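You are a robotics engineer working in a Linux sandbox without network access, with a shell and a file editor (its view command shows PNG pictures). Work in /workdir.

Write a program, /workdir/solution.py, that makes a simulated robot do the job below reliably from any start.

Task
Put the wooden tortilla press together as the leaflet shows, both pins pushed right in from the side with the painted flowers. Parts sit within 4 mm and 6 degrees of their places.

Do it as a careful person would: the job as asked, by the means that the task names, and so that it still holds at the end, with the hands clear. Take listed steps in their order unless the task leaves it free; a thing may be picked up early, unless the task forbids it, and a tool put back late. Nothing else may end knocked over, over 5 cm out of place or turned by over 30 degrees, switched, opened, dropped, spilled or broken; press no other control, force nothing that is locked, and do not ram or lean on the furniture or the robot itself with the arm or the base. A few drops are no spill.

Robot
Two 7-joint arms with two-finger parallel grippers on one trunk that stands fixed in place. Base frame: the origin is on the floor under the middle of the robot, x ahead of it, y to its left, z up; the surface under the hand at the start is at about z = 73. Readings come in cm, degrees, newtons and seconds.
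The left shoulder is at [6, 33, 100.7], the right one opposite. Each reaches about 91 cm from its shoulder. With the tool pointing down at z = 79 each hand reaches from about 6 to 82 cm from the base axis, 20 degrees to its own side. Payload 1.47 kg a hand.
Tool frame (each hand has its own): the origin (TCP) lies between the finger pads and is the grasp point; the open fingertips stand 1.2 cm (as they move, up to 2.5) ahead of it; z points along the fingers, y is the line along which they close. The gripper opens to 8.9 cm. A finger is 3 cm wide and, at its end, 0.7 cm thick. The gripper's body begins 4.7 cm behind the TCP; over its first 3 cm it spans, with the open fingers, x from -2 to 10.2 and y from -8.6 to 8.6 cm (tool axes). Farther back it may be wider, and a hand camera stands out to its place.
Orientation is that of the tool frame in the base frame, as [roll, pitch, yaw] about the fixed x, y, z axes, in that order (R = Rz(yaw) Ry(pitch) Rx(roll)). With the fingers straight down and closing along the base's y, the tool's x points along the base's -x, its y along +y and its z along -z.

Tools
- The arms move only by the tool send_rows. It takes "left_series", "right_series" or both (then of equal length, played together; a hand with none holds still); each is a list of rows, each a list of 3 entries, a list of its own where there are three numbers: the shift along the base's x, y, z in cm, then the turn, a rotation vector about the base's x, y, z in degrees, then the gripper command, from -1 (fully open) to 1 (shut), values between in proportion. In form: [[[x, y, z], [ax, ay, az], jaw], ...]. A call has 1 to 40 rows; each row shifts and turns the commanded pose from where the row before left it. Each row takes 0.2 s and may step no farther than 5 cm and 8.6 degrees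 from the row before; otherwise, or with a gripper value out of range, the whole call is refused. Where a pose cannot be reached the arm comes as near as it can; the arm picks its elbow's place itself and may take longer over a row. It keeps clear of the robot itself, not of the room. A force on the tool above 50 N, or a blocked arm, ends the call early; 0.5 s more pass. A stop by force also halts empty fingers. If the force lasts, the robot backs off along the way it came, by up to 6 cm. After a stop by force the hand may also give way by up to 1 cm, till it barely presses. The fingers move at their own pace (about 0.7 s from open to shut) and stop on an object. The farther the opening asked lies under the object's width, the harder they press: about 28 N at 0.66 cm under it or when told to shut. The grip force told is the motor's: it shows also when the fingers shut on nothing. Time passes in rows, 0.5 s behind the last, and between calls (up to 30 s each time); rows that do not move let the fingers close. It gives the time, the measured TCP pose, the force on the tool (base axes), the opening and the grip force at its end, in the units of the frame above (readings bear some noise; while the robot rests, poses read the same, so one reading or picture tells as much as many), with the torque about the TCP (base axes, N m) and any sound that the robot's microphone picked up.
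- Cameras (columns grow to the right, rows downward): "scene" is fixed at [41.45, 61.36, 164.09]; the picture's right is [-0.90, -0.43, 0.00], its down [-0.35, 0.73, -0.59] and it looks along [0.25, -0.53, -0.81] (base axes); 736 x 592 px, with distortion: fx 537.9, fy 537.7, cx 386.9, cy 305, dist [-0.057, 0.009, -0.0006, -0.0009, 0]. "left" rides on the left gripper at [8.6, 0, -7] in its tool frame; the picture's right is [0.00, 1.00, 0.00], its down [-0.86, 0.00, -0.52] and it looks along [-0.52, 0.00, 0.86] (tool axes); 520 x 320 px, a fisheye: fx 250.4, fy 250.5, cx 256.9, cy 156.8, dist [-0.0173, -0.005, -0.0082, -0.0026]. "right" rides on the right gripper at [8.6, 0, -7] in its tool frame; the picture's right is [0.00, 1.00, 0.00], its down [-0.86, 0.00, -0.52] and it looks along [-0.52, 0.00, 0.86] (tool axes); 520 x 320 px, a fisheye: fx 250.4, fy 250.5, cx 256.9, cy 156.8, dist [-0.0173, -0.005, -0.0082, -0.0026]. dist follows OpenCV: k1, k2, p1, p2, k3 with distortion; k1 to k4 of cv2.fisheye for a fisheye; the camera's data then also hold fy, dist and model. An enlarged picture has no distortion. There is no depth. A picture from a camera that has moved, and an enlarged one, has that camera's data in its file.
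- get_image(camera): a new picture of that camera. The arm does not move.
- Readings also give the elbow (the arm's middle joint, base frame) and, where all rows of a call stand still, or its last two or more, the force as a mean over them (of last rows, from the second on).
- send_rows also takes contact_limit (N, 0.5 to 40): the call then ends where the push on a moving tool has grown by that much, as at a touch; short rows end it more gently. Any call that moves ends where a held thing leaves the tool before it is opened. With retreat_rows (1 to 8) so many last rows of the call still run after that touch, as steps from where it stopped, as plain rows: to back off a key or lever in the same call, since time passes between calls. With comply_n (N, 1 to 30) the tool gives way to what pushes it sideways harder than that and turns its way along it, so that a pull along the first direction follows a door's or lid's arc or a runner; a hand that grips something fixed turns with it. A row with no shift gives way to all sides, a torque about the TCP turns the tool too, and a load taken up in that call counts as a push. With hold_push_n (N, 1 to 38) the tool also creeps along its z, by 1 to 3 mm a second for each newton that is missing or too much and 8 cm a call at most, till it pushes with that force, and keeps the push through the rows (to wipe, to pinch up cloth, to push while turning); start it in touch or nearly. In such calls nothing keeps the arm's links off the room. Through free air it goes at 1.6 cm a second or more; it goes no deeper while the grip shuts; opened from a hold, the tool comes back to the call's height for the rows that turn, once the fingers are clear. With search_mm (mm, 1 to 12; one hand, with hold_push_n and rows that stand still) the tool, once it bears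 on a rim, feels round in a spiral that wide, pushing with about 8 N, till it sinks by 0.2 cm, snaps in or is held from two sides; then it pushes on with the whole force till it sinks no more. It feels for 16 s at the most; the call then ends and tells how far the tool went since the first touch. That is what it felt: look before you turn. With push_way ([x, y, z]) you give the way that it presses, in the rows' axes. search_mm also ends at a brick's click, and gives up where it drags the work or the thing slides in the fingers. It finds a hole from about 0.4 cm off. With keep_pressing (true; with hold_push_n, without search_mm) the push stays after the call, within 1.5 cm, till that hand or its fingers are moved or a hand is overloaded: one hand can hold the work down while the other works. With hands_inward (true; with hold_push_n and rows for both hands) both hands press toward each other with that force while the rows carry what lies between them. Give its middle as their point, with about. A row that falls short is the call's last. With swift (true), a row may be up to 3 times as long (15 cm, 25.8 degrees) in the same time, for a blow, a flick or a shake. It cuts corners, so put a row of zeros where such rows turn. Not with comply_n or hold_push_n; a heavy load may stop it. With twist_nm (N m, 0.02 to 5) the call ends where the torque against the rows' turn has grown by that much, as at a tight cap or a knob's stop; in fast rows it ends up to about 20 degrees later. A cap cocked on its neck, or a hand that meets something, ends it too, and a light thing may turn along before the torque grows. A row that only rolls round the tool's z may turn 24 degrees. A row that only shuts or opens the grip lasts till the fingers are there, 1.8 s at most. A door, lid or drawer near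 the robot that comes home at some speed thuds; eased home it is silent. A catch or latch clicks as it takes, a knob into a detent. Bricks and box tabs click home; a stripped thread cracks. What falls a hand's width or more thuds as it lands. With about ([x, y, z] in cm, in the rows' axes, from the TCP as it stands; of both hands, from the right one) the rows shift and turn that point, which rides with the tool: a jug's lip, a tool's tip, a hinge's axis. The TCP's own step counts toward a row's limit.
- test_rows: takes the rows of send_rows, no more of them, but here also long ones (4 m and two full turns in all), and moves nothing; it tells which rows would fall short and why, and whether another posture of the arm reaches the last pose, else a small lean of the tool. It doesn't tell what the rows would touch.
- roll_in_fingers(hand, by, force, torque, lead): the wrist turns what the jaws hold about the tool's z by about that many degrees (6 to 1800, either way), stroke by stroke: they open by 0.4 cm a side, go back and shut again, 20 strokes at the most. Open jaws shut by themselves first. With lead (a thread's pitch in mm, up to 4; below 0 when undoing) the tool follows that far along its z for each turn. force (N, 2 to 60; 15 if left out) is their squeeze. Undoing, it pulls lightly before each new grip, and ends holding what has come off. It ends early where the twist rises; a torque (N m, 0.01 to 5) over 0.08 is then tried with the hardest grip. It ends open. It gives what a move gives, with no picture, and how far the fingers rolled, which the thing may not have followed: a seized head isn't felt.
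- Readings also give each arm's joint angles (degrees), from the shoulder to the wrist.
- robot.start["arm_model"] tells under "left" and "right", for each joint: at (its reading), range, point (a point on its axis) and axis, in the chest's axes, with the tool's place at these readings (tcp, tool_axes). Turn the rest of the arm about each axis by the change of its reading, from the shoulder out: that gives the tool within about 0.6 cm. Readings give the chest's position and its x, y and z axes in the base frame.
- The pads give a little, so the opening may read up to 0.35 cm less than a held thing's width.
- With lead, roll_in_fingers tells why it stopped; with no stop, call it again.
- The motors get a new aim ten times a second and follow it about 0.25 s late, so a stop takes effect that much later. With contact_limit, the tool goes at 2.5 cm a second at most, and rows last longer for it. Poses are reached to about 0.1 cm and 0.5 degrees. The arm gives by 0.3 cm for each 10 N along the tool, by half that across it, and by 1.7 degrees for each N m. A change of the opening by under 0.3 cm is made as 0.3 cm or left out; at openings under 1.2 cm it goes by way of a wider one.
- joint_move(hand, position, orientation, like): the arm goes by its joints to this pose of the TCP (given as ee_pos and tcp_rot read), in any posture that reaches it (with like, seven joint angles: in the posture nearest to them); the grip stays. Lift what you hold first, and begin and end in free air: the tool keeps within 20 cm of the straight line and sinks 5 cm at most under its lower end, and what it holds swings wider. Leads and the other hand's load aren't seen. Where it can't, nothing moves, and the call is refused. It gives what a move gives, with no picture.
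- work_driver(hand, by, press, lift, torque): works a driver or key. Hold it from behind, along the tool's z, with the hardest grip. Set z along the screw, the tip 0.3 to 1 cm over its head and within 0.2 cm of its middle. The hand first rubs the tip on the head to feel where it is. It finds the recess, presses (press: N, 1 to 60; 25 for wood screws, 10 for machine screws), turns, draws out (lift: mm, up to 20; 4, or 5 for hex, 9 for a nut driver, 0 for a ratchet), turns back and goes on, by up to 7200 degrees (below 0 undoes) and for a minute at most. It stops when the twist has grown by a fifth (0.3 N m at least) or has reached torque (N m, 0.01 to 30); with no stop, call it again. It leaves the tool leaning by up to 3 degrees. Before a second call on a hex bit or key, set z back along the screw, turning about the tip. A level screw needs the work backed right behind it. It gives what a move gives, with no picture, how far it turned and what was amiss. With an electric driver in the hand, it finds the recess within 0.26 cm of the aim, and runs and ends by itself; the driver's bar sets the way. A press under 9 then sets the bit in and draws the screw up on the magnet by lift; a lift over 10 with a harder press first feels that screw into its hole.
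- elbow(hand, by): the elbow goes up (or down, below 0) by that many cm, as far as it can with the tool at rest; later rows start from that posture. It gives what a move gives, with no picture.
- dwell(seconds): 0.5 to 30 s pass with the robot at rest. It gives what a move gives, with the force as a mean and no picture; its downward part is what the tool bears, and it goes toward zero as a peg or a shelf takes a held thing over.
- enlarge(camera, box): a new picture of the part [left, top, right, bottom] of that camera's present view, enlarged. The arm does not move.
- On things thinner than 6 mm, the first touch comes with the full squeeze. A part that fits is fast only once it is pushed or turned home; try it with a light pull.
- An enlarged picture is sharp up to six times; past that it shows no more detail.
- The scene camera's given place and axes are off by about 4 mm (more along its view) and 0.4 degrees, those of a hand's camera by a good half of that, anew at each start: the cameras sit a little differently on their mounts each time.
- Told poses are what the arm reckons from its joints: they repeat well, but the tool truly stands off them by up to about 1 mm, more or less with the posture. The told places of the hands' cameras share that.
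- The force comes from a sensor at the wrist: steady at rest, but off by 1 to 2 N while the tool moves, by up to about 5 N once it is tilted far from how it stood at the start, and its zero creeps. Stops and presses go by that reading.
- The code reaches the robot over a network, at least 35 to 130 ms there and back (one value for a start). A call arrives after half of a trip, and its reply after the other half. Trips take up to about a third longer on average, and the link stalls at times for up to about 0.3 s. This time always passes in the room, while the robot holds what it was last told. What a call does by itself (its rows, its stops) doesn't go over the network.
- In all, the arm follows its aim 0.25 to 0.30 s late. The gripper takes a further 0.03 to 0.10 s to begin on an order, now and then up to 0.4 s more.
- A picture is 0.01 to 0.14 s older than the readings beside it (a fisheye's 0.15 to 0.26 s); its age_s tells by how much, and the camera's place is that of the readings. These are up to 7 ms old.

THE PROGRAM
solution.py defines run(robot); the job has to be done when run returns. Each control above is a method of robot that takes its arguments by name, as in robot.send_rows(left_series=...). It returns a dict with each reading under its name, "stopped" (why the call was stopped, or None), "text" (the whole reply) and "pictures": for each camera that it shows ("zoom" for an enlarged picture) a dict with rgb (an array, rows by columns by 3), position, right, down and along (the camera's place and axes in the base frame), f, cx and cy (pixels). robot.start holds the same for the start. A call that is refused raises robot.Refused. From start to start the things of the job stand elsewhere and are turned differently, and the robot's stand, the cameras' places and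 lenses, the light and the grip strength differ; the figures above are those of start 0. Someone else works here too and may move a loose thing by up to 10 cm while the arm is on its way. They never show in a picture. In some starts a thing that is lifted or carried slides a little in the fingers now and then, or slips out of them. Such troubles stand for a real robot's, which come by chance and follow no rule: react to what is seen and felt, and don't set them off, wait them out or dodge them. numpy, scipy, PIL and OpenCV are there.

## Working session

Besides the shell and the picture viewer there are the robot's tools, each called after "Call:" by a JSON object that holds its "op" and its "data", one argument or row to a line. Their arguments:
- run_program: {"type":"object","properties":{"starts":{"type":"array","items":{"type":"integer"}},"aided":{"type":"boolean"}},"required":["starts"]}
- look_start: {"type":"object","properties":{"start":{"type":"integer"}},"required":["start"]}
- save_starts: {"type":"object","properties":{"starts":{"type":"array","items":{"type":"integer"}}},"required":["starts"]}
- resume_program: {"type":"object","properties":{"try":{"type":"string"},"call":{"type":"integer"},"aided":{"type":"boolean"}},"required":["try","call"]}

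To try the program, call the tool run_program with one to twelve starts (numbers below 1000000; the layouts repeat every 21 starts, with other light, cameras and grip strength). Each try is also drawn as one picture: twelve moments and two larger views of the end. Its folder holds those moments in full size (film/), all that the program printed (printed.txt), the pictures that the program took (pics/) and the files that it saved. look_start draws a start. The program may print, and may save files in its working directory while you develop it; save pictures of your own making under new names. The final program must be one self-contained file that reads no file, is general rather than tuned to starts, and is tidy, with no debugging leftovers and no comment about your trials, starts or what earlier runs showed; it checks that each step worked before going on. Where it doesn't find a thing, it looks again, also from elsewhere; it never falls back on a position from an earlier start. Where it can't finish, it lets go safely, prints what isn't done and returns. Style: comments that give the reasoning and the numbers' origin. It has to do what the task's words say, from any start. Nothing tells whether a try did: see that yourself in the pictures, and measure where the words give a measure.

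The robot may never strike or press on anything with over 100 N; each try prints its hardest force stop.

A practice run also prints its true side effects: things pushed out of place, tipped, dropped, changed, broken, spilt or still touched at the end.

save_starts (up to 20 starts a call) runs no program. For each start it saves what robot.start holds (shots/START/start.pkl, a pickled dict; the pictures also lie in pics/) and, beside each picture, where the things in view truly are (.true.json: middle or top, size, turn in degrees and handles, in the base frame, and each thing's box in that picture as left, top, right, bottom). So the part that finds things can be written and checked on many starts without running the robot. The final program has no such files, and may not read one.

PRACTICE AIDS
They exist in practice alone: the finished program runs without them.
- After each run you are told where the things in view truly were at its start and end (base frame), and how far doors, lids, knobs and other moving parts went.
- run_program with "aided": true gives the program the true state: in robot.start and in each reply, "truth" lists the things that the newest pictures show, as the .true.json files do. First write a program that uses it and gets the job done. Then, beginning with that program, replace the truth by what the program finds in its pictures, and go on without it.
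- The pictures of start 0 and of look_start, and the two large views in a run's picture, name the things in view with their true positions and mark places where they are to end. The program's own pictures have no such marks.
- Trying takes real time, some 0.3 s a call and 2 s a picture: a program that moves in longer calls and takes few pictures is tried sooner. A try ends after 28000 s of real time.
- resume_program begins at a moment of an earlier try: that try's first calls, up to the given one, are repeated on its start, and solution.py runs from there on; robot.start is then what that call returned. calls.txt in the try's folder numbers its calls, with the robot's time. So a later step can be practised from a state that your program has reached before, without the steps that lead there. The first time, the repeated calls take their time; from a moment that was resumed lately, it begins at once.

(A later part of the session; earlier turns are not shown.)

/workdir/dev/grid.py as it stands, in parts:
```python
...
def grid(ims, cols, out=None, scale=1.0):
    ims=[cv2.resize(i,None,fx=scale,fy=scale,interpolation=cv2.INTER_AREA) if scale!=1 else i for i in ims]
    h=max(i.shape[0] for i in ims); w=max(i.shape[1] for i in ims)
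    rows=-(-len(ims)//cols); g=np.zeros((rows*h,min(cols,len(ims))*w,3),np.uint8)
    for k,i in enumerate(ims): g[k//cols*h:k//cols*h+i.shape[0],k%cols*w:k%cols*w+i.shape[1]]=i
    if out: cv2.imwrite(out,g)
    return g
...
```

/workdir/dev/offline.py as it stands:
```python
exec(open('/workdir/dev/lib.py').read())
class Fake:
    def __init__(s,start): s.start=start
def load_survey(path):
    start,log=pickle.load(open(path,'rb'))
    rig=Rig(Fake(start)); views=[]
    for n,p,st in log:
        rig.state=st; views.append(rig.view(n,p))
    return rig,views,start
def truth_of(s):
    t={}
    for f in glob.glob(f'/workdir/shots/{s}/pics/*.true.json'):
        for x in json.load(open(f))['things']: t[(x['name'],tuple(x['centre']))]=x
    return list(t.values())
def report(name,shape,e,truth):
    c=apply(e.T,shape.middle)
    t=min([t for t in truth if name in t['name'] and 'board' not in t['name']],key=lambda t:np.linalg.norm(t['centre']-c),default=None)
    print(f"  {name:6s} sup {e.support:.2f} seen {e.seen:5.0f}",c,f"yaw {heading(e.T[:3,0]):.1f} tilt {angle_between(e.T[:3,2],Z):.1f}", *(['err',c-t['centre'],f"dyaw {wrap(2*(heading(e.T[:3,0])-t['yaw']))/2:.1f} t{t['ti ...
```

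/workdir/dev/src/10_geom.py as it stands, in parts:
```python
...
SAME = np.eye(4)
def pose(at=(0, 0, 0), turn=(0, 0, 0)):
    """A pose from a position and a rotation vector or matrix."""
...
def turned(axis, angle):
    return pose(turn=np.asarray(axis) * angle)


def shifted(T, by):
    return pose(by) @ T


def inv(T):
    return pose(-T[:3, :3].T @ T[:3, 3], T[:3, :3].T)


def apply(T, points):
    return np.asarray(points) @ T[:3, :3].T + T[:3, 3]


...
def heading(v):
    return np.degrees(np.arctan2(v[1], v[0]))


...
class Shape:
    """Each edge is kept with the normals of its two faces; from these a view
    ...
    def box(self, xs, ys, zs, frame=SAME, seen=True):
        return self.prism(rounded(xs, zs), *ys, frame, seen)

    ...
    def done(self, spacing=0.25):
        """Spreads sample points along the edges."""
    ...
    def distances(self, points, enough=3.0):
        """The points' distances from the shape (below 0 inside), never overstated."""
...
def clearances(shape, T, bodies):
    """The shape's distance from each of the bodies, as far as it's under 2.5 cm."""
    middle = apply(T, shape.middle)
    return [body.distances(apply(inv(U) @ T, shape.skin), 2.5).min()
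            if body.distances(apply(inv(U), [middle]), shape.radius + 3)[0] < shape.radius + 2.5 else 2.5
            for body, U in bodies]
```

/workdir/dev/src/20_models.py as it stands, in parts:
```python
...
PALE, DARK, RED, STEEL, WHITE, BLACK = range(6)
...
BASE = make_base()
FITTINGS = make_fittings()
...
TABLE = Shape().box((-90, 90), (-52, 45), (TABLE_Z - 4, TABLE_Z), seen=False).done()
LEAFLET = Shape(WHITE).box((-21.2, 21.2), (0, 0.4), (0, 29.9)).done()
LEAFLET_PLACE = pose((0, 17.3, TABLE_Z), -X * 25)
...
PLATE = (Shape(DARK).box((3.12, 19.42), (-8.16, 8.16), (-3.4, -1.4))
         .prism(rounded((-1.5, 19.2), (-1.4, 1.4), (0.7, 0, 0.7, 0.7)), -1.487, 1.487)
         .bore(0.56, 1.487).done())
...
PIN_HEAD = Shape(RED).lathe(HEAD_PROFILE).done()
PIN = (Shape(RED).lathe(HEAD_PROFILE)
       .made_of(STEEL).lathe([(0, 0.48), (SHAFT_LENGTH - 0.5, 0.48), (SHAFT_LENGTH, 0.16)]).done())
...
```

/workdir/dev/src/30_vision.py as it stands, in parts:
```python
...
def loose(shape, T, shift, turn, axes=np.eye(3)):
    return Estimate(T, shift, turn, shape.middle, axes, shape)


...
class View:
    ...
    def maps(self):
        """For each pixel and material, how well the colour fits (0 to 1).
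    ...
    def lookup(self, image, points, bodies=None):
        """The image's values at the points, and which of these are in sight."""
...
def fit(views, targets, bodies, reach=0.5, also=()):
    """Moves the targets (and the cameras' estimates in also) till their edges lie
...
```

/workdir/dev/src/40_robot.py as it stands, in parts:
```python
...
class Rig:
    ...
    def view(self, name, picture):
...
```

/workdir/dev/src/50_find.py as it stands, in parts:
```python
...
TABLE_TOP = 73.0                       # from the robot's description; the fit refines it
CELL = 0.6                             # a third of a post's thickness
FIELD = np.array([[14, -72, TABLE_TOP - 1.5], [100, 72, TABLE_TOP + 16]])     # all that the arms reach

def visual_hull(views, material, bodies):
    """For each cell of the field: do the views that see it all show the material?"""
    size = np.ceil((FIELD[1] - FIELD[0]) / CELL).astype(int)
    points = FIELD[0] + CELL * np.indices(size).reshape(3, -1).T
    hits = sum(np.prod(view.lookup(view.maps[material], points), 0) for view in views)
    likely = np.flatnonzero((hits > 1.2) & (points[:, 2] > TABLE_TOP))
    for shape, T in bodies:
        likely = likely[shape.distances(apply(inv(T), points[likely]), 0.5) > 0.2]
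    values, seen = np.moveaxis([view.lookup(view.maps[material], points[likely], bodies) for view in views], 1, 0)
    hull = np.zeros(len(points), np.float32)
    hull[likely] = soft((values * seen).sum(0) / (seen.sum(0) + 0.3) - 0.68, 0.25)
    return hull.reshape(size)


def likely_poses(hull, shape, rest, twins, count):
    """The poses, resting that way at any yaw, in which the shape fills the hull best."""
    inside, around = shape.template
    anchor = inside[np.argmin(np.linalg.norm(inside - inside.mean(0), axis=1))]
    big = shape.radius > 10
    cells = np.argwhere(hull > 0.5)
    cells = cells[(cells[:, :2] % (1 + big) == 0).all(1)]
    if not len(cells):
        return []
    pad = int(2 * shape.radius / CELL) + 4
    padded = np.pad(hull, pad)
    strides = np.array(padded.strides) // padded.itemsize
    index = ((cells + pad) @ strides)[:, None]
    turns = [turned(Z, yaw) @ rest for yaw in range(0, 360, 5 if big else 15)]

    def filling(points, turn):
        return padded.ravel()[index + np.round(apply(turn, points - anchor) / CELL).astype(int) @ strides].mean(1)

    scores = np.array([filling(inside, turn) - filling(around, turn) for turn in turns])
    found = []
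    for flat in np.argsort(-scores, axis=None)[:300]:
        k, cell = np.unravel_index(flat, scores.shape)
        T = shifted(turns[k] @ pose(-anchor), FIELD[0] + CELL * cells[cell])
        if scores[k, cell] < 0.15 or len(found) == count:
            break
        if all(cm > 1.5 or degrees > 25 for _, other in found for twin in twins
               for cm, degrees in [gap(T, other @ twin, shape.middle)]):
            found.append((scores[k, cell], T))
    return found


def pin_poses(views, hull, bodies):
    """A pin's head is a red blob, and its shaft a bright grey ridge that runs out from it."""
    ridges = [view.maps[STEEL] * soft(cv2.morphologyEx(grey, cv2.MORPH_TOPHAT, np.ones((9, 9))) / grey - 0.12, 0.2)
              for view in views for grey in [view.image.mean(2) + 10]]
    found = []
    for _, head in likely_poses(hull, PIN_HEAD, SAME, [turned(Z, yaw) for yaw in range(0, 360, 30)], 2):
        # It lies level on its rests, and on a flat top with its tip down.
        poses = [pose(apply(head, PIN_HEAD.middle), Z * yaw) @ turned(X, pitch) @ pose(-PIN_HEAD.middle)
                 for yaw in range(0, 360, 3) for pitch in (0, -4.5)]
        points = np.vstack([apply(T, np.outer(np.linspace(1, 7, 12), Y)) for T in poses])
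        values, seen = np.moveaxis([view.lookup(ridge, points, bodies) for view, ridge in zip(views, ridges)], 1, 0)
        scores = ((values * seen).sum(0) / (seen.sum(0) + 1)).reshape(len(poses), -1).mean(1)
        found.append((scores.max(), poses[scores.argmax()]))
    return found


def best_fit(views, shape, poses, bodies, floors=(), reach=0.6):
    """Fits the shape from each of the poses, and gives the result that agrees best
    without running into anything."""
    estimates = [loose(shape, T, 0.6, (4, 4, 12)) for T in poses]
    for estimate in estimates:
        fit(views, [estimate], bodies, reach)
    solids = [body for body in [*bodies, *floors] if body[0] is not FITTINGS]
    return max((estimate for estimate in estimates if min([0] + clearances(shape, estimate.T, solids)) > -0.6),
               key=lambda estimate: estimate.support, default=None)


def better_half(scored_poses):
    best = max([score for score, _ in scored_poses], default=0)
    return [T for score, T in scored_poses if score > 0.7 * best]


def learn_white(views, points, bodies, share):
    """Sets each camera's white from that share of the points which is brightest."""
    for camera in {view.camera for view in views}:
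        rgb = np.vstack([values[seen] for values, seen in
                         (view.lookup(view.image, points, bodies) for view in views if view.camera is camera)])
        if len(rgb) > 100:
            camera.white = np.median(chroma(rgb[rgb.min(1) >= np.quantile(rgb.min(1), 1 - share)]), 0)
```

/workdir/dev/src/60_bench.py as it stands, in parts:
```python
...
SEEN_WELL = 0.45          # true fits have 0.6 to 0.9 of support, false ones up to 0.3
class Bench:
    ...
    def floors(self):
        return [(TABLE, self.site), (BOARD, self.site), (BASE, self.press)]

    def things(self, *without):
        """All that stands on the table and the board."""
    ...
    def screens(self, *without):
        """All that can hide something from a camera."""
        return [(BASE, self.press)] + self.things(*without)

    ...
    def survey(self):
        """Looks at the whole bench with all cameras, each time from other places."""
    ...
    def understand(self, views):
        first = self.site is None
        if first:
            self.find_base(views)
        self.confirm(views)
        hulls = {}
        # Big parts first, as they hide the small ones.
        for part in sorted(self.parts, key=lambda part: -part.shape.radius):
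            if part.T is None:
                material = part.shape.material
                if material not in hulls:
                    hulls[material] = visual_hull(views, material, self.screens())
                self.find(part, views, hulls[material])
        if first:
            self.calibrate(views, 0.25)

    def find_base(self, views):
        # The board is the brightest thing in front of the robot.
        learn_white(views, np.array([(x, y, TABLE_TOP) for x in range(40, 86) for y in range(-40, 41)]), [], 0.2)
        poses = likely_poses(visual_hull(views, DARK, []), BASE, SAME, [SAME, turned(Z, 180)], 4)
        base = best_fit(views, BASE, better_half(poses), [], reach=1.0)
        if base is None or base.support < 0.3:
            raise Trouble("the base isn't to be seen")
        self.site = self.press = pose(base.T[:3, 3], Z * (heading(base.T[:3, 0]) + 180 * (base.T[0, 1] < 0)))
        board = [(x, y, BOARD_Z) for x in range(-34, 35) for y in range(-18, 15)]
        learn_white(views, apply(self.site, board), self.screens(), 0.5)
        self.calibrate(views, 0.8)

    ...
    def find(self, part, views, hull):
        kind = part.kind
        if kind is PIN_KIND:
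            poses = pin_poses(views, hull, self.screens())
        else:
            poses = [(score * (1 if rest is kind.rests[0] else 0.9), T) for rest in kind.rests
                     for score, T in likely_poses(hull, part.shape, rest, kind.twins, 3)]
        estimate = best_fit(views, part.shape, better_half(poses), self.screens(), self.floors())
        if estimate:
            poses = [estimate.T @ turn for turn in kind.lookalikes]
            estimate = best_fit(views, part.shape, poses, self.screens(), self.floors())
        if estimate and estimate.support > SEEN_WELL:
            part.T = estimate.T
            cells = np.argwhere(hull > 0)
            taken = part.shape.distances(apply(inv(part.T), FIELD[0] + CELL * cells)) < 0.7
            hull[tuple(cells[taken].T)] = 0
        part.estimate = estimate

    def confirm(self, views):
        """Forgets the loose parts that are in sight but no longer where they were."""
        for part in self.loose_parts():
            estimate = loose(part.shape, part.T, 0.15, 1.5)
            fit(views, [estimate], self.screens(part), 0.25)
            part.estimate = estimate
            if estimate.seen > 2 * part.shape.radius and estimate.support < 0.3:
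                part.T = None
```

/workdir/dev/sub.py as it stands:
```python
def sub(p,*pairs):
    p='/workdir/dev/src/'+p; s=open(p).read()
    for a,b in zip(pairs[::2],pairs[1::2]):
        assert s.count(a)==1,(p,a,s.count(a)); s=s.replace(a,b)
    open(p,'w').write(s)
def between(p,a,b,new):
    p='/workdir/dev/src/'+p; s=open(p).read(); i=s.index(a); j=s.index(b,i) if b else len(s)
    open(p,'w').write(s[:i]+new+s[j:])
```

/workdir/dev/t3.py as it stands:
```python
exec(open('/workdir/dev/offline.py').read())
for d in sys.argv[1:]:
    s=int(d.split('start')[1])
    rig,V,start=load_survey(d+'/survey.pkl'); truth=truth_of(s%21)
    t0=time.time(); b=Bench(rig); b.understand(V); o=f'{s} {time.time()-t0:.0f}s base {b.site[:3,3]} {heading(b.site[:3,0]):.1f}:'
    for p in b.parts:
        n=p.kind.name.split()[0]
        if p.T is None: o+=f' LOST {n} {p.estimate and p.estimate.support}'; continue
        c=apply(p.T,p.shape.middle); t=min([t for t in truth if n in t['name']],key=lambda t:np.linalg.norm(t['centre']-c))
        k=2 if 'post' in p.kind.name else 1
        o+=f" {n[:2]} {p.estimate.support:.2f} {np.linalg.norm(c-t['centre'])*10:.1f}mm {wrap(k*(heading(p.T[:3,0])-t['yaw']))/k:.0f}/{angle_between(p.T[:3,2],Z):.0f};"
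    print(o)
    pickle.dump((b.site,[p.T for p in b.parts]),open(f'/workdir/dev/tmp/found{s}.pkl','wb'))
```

View /workdir/dev/g.png

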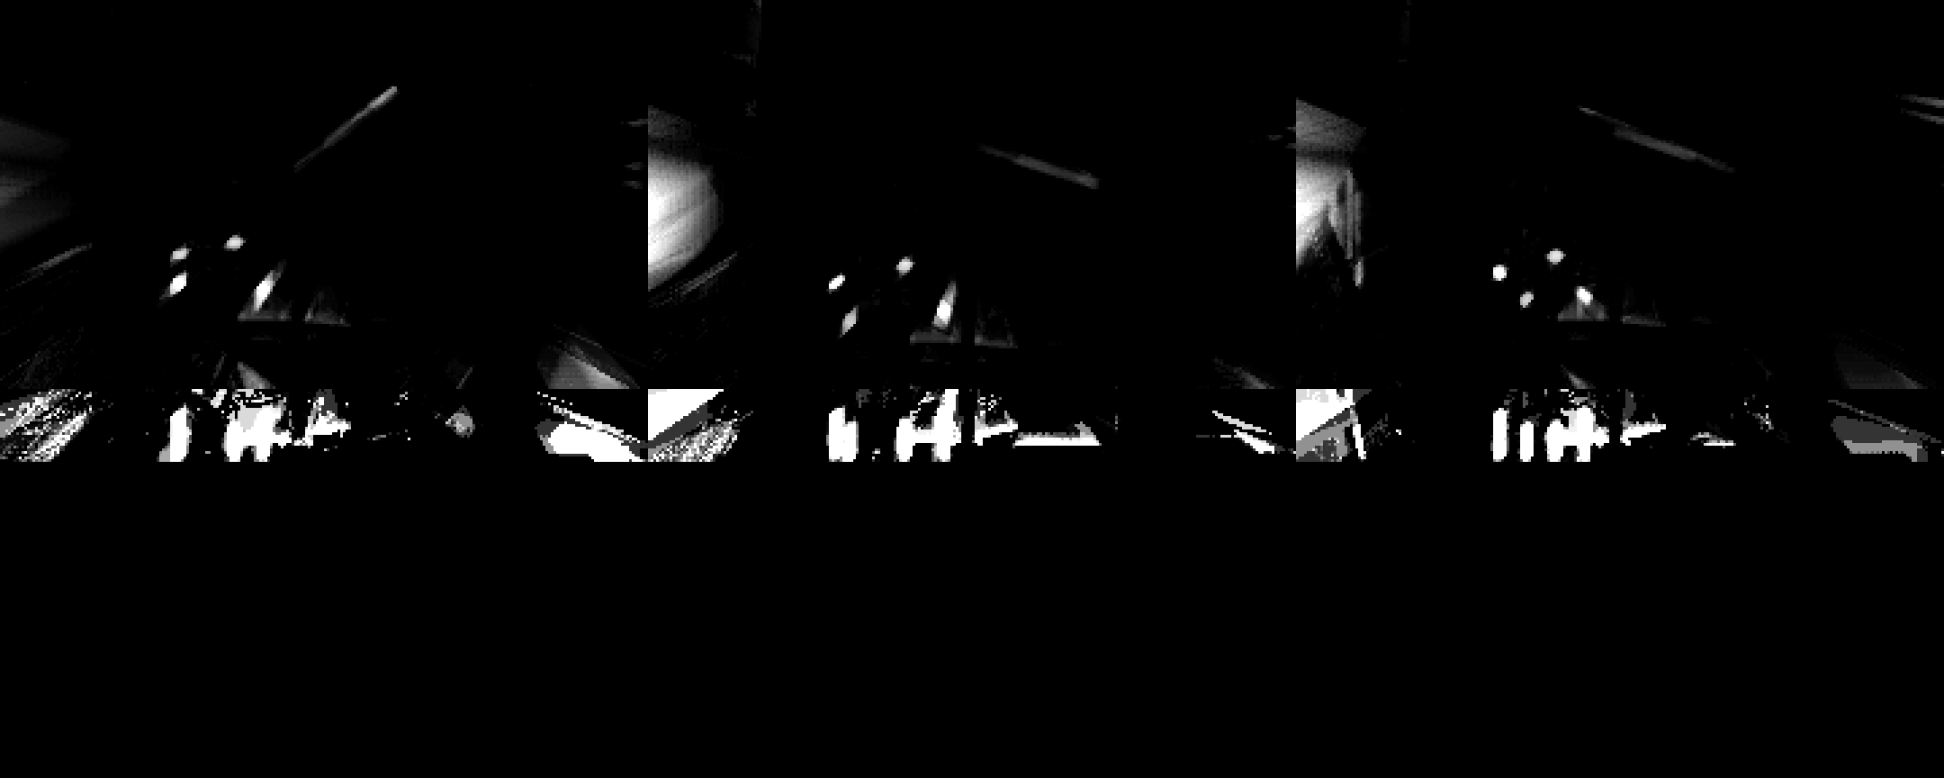

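```bash
cd /workdir/dev && export OMP_NUM_THREADS=1 OPENBLAS_NUM_THREADS=1 && python3 - <<'E'
from sub import *
between('50_find.py','def visual_hull','def likely_poses','''def visual_hull(views, material, bodies, floors=()):
    """For each cell of the field, 0 to 1: do all views that see it show the material?"""
    size = np.ceil((FIELD[1] - FIELD[0]) / CELL).astype(int)
    points = FIELD[0] + CELL * np.indices(size).reshape(3, -1).T
    hits = sum(np.prod(view.lookup(view.maps[material], points), 0) for view in views)
    likely = np.flatnonzero((hits > 1.5) & (points[:, 2] > TABLE_TOP))
    for shape, T in [*bodies, *floors]:
        likely = likely[shape.distances(apply(inv(T), points[likely]), 0.5) > 0]
    values, seen = np.moveaxis([view.lookup(view.maps[material], points[likely], bodies) for view in views], 1, 0)
    hull = np.zeros(len(points), np.float32)
    hull[likely] = np.minimum((values * seen).sum(0) / 4, 1) * np.exp(-0.5 * ((1 - values) * seen).sum(0))
    return hull.reshape(size)


''')
sub('50_find.py','def likely_poses(hull, shape, rest, twins, count):','def likely_poses(hull, shape, rest, count):',
'cells = np.argwhere(hull > 0.5)','cells = np.argwhere(hull > 0.3)',
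'''likely_poses(hull, PIN_HEAD, SAME, [turned(Z, yaw) for yaw in range(0, 360, 30)], 2)''','likely_poses(hull, PIN_HEAD, SAME, 3)',
'''    without running into anything."""''','''    among those that rest on something without running into it."""''',
'''    solids = [body for body in [*bodies, *floors] if body[0] is not FITTINGS]
    return max((estimate for estimate in estimates if min([0] + clearances(shape, estimate.T, solids)) > -0.6),
               key=lambda estimate: estimate.support, default=None)''',
'''    return max((estimate for estimate in estimates
                if not floors or abs(min(clearances(shape, estimate.T, [*bodies, *floors]))) < 0.6),
               key=lambda estimate: estimate.support, default=None)''','score > 0.7 * best','score > 0.5 * best')
between('50_find.py','    scores = np.array([filling','    return found\n\n\ndef pin','''    scores = np.array([filling(inside, turn) - filling(around, turn) for turn in turns])
    best, found = scores.max(0), []
    while best.max() > 0.1 and len(found) < count:
        k = best.argmax()
        found.append((best[k], shifted(turns[scores[:, k].argmax()] @ pose(-anchor), FIELD[0] + CELL * cells[k])))
        best[np.linalg.norm((cells - cells[k])[:, :2], axis=1) * CELL < 1.5] = 0
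''')
sub('60_bench.py','BASE, SAME, [SAME, turned(Z, 180)], 4)','BASE, SAME, 4)','rest, kind.twins, 3)]','rest, 6 if rest is kind.rests[0] else 2)]',
'visual_hull(views, material, self.screens())','visual_hull(views, material, self.screens(), self.floors())',
'''            poses = [(score * (1 if rest is kind.rests[0] else 0.9), T) for rest in kind.rests
                     for score, T in likely_poses(hull, part.shape, rest, 6 if rest is kind.rests[0] else 2)]''',
'''            poses = [found for k, rest in enumerate(kind.rests)
                     for found in likely_poses(hull, part.shape, rest, 2 if k else 5)]''')
E
(python3 t3.py ../runs/007_start{0,1,2,3,5,6} ../runs/006_start{4,8} > tmp/a.txt 2>&1 & python3 t3.py ../runs/007_start{7,9,10,11,12,13} ../runs/006_start17 > tmp/b.txt 2>&1; wait); cat tmp/a.txt tmp/b.txt
```

```text
0 21s base [70.61  4.8  77.28] -89.8: sh 0.91 0.5mm -1/1; sh 0.87 0.2mm -0/0; LOST plate None pi 0.92 0.6mm 0/0; ta 0.95 0.9mm 1/0; ta 0.83 0.7mm -0/0; le 0.91 2.5mm 0/5; pi 0.91 0.8mm 0/0;
1 20s base [70.73  4.76 77.41] -90.2: sh 0.86 2.0mm -1/1; sh 0.84 2.0mm 1/1; pl 0.82 1.1mm 0/1; pi 0.92 1.8mm 0/1; ta 0.93 1.9mm -1/0; ta 0.87 1.4mm 0/1; le 0.77 1.6mm 0/2; pi 0.88 1.6mm 0/0;
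2 21s base [65.78  9.79 77.3 ] -90.0: sh 0.89 1.2mm 0/0; sh 0.82 1.2mm -1/0; pl 0.77 2.0mm -0/0; pi 0.93 1.6mm 0/1; ta 0.89 1.0mm -2/0; ta 0.87 0.9mm -1/0; le 0.83 1.0mm 0/1; pi 0.83 1.5mm 0/1;
3 18s base [65.69 -0.21 77.28] -90.0: sh 0.96 0.8mm 0/0; sh 0.85 0.5mm -0/0; LOST plate None pi 0.97 1.0mm 0/1; ta 0.86 0.8mm 0/0; ta 0.76 0.2mm 0/0; le 0.82 0.8mm -0/1; pi 0.92 0.9mm 0/0;
5 20s base [65.67 -0.19 77.4 ] -89.8: sh 0.89 0.7mm 1/0; sh 0.83 0.9mm 1/1; pl 0.80 2.0mm 0/0; pi 0.96 1.5mm -0/1; ta 0.92 0.9mm 0/0; ta 0.90 0.7mm -0/0; le 0.88 1.4mm 0/2; pi 0.96 1.5mm -0/1;
6 24s base [65.67 -0.27 77.41] -90.0: sh 0.89 2.4mm 0/0; sh 0.90 1.8mm 0/0; LOST plate None pi 0.96 3.4mm 1/2; ta 0.93 1.8mm -0/0; ta 0.89 1.4mm 1/0; le 0.87 1.4mm -0/1; LOST pin 0.004205398457259336
4 27s base [65.75 -5.24 77.29] -90.3: sh 0.86 1.1mm -0/0; sh 0.84 1.2mm 0/1; LOST plate None pi 0.90 0.3mm 0/0; ta 0.89 1.8mm -1/0; ta 0.83 1.2mm 1/0; le 0.86 0.4mm -0/1; pi 0.93 1.4mm -0/1;
8 28s base [65.69 -0.14 77.23] -89.7: sh 0.88 1.5mm 2/0; sh 0.80 3.6mm 0/88; LOST plate None pi 0.95 2.3mm 1/1; ta 0.87 2.4mm -2/0; ta 0.85 1.7mm 2/0; le 0.82 0.7mm 0/0; pi 0.94 2.7mm 1/2;
7 19s base [65.72 -0.24 77.33] -90.2: sh 0.90 1.6mm 0/0; sh 0.79 1.5mm -0/1; LOST plate None pi 0.92 1.7mm 1/1; ta 0.88 1.6mm 1/0; ta 0.83 1.4mm -2/0; le 0.83 2.0mm -0/2; pi 0.92 1.7mm 1/1;
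9 17s base [65.69 -5.33 77.3 ] -89.8: sh 0.94 2.2mm 0/0; sh 0.87 1.4mm 0/0; LOST plate None pi 0.98 1.8mm 0/1; ta 0.89 1.0mm 1/0; ta 0.85 100.8mm -78/91; le 0.90 1.6mm 1/1; pi 0.98 1.8mm 0/1;
10 21s base [65.67 -0.22 77.34] -90.3: sh 0.89 2.2mm 0/0; sh 0.86 1.6mm 1/0; LOST plate None pi 0.96 1.1mm 0/1; ta 0.88 1.7mm 0/0; ta 0.90 1.8mm 0/0; le 0.88 1.8mm 0/2; LOST pin 0.020653804548461288
11 21s base [65.71 -0.09 77.37] -89.7: sh 0.92 1.6mm 1/1; sh 0.87 2.4mm -1/1; LOST plate None pi 0.95 2.0mm 0/1; ta 0.90 1.8mm 1/0; ta 0.93 2.1mm 1/0; le 0.82 0.7mm -0/0; pi 0.95 2.0mm 0/0;
12 22s base [65.73  4.73 77.36] -90.1: sh 0.85 1.2mm 0/0; sh 0.84 1.4mm 0/0; LOST plate None pi 0.88 1.8mm 0/0; ta 0.87 0.5mm 0/0; ta 0.79 0.6mm -1/0; le 0.89 1.1mm 0/1; LOST pin 0.00010696221840654927
13 26s base [65.74 -5.24 77.35] -89.8: sh 0.84 1.1mm 1/0; sh 0.78 1.7mm 1/0; pl 0.84 1.1mm -0/0; pi 0.90 2.1mm 1/2; ta 0.81 1.1mm -0/0; ta 0.76 1.9mm 1/0; le 0.89 1.4mm 0/7; pi 0.85 2.3mm 0/1;
17 28s base [65.75 -0.29 77.25] -90.1: sh 0.92 1.0mm -0/0; sh 0.87 1.3mm 0/0; pl 0.85 1.6mm 0/1; pi 0.94 1.1mm 0/1; ta 0.94 0.9mm 1/0; ta 0.90 0.7mm -1/1; le 0.87 1.0mm 0/16; pi 0.93 1.1mm 1/2;
```

```bash
cd /workdir/dev && export OMP_NUM_THREADS=1 OPENBLAS_NUM_THREADS=1 && python3 - <<'E'
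from sub import *
between('50_find.py','def best_fit','def learn_white','''def fits(views, shape, poses, bodies, reach=0.6):
    """Fits the shape from each of the poses; the result that agrees best comes first."""
    estimates = [loose(shape, T, 0.6, (4, 4, 12)) for T in poses]
    for estimate in estimates:
        fit(views, [estimate], bodies, reach)
    return sorted(estimates, key=lambda estimate: -estimate.support)


def better_half(scored_poses):
    best = max([score for score, _ in scored_poses], default=0)
    return [T for score, T in scored_poses if score > 0.5 * best]


''')
sub('20_models.py','LEAFLET = Shape(WHITE).box((-21.2, 21.2), (0, 0.4), (0, 29.9)).done()','LEAFLET = Shape().box((-21.2, 21.2), (0, 12), (0, 29.9), seen=False).done()      # with its stand')
sub('60_bench.py','''        base = best_fit(views, BASE, better_half(poses), [], reach=1.0)
''','''        base = next(iter(fits(views, BASE, better_half(poses), [], 1.0)), None)
''')
between('60_bench.py','        estimate = best_fit(views, part.shape, better','    def confirm','''        best = None
        for rough in fits(views, part.shape, better_half(poses), self.screens())[:4]:
            for estimate in fits(views, part.shape, [rough.T @ turn for turn in kind.lookalikes], self.screens()):
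                if estimate.support > (best.support if best else SEEN_WELL) and self.at_rest(part.shape, estimate.T):
                    best = estimate
            if best and best.support > 0.75:
                break
        if best:
            part.T = best.T
            cells = np.argwhere(hull > 0)
            hull[tuple(cells[part.shape.distances(apply(inv(part.T), FIELD[0] + CELL * cells)) < 1].T)] = 0
        part.estimate = best

    def at_rest(self, shape, T):
        """Whether a thing so placed bears on something, and runs into nothing."""
        bodies = self.floors() + self.things()
        room = clearances(shape, T, bodies)
        return min(room) > -0.6 and any(d < 0.6 for d, (body, _) in zip(room, bodies) if body is not LEAFLET)

''')
E
(python3 t3.py ../runs/007_start{0,1,2,3,5,6} ../runs/006_start{4,8} > tmp/a.txt 2>&1 & python3 t3.py ../runs/007_start{7,9,10,11,12,13} ../runs/006_start17 > tmp/b.txt 2>&1; wait); cat tmp/a.txt tmp/b.txt
```

```text
0 32s base [70.61  4.8  77.28] -89.8: sh 0.91 0.5mm -1/1; sh 0.87 0.2mm -0/0; LOST plate None pi 0.92 0.6mm 0/0; ta 0.95 0.9mm 1/0; ta 0.83 0.7mm -0/0; le 0.91 2.5mm 0/5; pi 0.91 0.8mm 0/0;
1 25s base [70.73  4.76 77.41] -90.2: sh 0.86 2.0mm -1/1; sh 0.84 2.0mm 1/1; pl 0.82 1.1mm 0/1; pi 0.92 1.8mm 0/1; ta 0.93 1.9mm -1/0; ta 0.87 1.4mm 0/1; le 0.77 1.6mm 0/2; pi 0.88 1.6mm 0/0;
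2 26s base [65.78  9.79 77.3 ] -90.0: sh 0.89 1.2mm 0/0; sh 0.82 1.2mm -1/0; pl 0.77 2.0mm -0/0; pi 0.93 1.6mm 0/1; ta 0.89 1.0mm -2/0; ta 0.87 0.9mm -1/0; le 0.83 1.0mm 0/1; pi 0.83 1.5mm 0/1;
3 26s base [65.69 -0.21 77.28] -90.0: sh 0.96 0.8mm 0/0; sh 0.85 0.5mm -0/0; LOST plate None pi 0.97 1.0mm 0/1; ta 0.86 0.8mm 0/0; ta 0.76 0.2mm 0/0; le 0.82 0.8mm -0/1; pi 0.97 1.0mm 0/1;
5 24s base [65.67 -0.19 77.4 ] -89.8: sh 0.89 0.7mm 1/0; sh 0.83 0.9mm 1/1; pl 0.80 2.0mm 0/0; pi 0.96 1.5mm -0/1; ta 0.92 0.9mm 0/0; ta 0.90 0.7mm -0/0; le 0.88 1.4mm 0/2; pi 0.96 1.5mm -0/1;
6 25s base [65.67 -0.27 77.41] -90.0: sh 0.89 2.4mm 0/0; sh 0.90 1.8mm 0/0; LOST plate None pi 0.96 3.4mm 1/2; ta 0.93 1.8mm -0/0; ta 0.89 1.4mm 1/0; le 0.87 1.4mm -0/1; LOST pin None
4 28s base [65.75 -5.24 77.29] -90.3: sh 0.86 1.1mm -0/0; sh 0.84 1.2mm 0/1; LOST plate None pi 0.90 0.3mm 0/0; ta 0.89 1.8mm -1/0; ta 0.83 1.2mm 1/0; le 0.86 0.4mm -0/1; pi 0.93 1.4mm -0/1;
8 29s base [65.69 -0.14 77.23] -89.7: sh 0.88 1.5mm 2/0; sh 0.80 3.6mm 0/88; LOST plate None pi 0.95 2.3mm 1/1; ta 0.87 2.4mm -2/0; ta 0.85 1.7mm 2/0; le 0.82 0.7mm 0/0; pi 0.94 2.7mm 1/2;
7 29s base [65.72 -0.24 77.33] -90.2: sh 0.90 1.6mm 0/0; sh 0.79 1.5mm -0/1; LOST plate None pi 0.92 1.7mm 1/1; ta 0.88 1.6mm 1/0; ta 0.83 1.4mm -2/0; le 0.83 2.0mm -0/2; pi 0.92 1.7mm 1/1;
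9 28s base [65.69 -5.33 77.3 ] -89.8: sh 0.94 2.2mm 0/0; sh 0.87 1.4mm 0/0; LOST plate None pi 0.98 1.8mm 0/1; ta 0.89 1.0mm 1/0; ta 0.88 2.2mm 1/0; le 0.90 1.6mm 1/1; pi 0.98 1.8mm 0/1;
10 28s base [65.67 -0.22 77.34] -90.3: sh 0.89 2.2mm 0/0; sh 0.86 1.6mm 1/0; LOST plate None pi 0.96 1.1mm 0/1; ta 0.88 1.7mm 0/0; ta 0.90 1.8mm 0/0; le 0.88 1.8mm 0/2; LOST pin None
11 26s base [65.71 -0.09 77.37] -89.7: sh 0.92 1.6mm 1/1; sh 0.87 2.4mm -1/1; LOST plate None pi 0.95 2.0mm 0/1; ta 0.90 1.8mm 1/0; ta 0.93 2.1mm 1/0; le 0.82 0.7mm -0/0; pi 0.95 2.0mm 0/0;
12 28s base [65.73  4.73 77.36] -90.1: sh 0.85 1.2mm 0/0; sh 0.84 1.4mm 0/0; LOST plate None pi 0.88 1.8mm 0/0; ta 0.87 0.5mm 0/0; ta 0.79 0.6mm -1/0; le 0.89 1.1mm 0/1; LOST pin None
13 24s base [65.74 -5.24 77.35] -89.8: sh 0.84 1.1mm 1/0; sh 0.78 1.7mm 1/0; pl 0.84 1.1mm -0/0; pi 0.90 2.1mm 1/2; ta 0.81 1.1mm -0/0; ta 0.76 1.9mm 1/0; le 0.89 1.4mm 0/7; pi 0.85 2.3mm 0/1;
17 25s base [65.75 -0.29 77.25] -90.1: sh 0.92 1.0mm -0/0; sh 0.87 1.3mm 0/0; pl 0.85 1.6mm 0/1; pi 0.94 1.1mm 0/1; ta 0.94 0.9mm 1/0; ta 0.90 0.7mm -1/1; le 0.87 1.0mm 0/16; pi 0.93 1.1mm 1/2;
```

```bash
cd /workdir/dev && export OMP_NUM_THREADS=1 OPENBLAS_NUM_THREADS=1 && cat > t6.py <<'E'
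exec(open('/workdir/dev/offline.py').read())
ims=[]
for s in (3,6,12):
    rig,V,start=load_survey(f'../runs/007_start{s}/survey.pkl'); truth=truth_of(s%21)
    b=Bench(rig); b.find_base(V); 
    h=visual_hull(V,DARK,b.screens(),b.floors())
    ims.append(cv2.resize(np.dstack([(h.sum(2)*30).clip(0,255).astype(np.uint8)]*3),None,fx=3,fy=3,interpolation=0))
    ims.append(cv2.resize(np.dstack([(h[60:].max(0).T[::-1]*255).astype(np.uint8)]*3),None,fx=3,fy=3,interpolation=0))
    print(s,[(t['centre'],t['yaw']) for t in truth if 'pla' in t['name'] or 'pin' in t['name']])
    c=likely_poses(h,PLATE,SAME,5)
    print([(round(float(sc),2),apply(T,PLATE.middle),round(heading(T[:3,0]))) for sc,T in c])
    print([(round(e.support,2),apply(e.T,PLATE.middle),round(heading(e.T[:3,0]))) for e in fits(V,PLATE,[T for _,T in c],b.screens())])
    h=visual_hull(V,RED,b.screens(),b.floors())
    print([(round(float(sc),2),apply(T,PIN_HEAD.middle)) for sc,T in likely_poses(h,PIN_HEAD,SAME,3)])
    print([(round(float(sc),2),apply(T,PIN.middle),round(heading(T[:3,0]))) for sc,T in pin_poses(V,h,b.screens())])
grid(ims[::2]+ims[1::2],3,'g.png',.9)
E
python3 t6.py
```

```text
3 [([65.9, 26.3, 76.3], 0.0), ([54.1, -20.3, 75.6], -90.0), ([54.1, -27.3, 75.6], -90.0)]
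[(0.67, array([64.81, -6.28, 79.64]), 80), (0.67, array([64.81, -3.88, 79.64]), 80), (0.67, array([67.5 , -3.63, 79.64]), -175), (0.66, array([67.38, -0.3 , 79.64]), 180), (0.66, array([62.62,  1.5 , 79.64]), 0)]
[(np.float64(0.23), array([68.47, -4.05, 78.18]), 180), (np.float64(0.21), array([64.89, -4.04, 79.5 ]), 83), (np.float64(0.19), array([64.89, -5.97, 79.44]), 83), (np.float64(0.19), array([63.21,  1.35, 79.42]), 1), (np.float64(0.14), array([67.99, -0.32, 79.12]), -180)]
[(0.91, array([ 50.05, -27.5 ,  75.52])), (0.9, array([ 50.01, -20.51,  75.52])), (0.25, array([ 51.1 , -26.35,  75.52]))]
[(0.22, array([ 54.02, -27.29,  75.52]), -87), (0.26, array([ 53.98, -20.51,  75.52]), -90), (0.16, array([ 55.03, -26.97,  75.52]), -99)]
6 [([63.6, 31.3, 76.3], 140.0), ([54.1, -20.3, 75.6], -90.0), ([54.1, -27.3, 75.6], -90.0)]
[(0.69, array([67.5 , -4.83, 79.64]), -175), (0.69, array([65.9 ,  5.38, 79.64]), -90), (0.68, array([65.3 , -6.58, 79.64]), 90), (0.67, array([65.9 ,  2.98, 79.64]), -90), (0.67, array([62.76, -5.45, 79.64]), -5)]
[(np.float64(0.33), array([66.15,  3.28, 79.04]), -89), (np.float64(0.32), array([66.06,  5.2 , 79.25]), -89), (np.float64(0.28), array([66.06, -6.82, 78.71]), 89), (np.float64(0.26), array([63.74, -6.15, 78.15]), -2), (np.float64(0.24), array([68.38, -5.52, 78.33]), 179)]
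[(0.93, array([ 50.1 , -20.45,  75.52])), (0.92, array([ 50.05, -27.5 ,  75.52])), (0.22, array([ 49.38, -25.91,  78.52]))]
[(0.26, array([ 54.07, -20.66,  75.52]), -93), (0.25, array([ 54.01, -27.71,  75.21]), -93), (0.17, array([ 53.29, -26.53,  78.21]), -99)]
12 [([71.7, 36.0, 76.3], 91.0), ([54.1, -15.3, 75.6], -90.0), ([54.1, -22.3, 75.6], -90.0)]
[(0.68, array([65.3 , -1.78, 79.64]), 90), (0.68, array([67.5 , -0.03, 79.64]), -175), (0.68, array([66.15,  8.84, 79.64]), -95), (0.67, array([65.9 ,  6.58, 79.64]), -90), (0.67, array([62.76,  1.75, 79.64]), -5)]
[(np.float64(0.31), array([66.25,  8.76, 78.97]), -90), (np.float64(0.26), array([65.99,  6.67, 79.26]), -90), (np.float64(0.23), array([68.4 , -0.66, 78.37]), 180), (np.float64(0.22), array([65.94, -1.53, 78.96]), 90), (np.float64(0.19), array([63.37,  1.61, 79.32]), 0)]
[(0.93, array([ 50.11, -22.22,  75.52])), (0.87, array([ 49.98, -15.11,  75.52])), (0.29, array([ 51.17, -16.09,  75.52]))]
[(0.22, array([ 54.08, -22.43,  75.52]), -93), (0.29, array([ 53.95, -15.32,  75.52]), -93), (0.25, array([ 55.05, -15.27,  75.52]), -78)]
```

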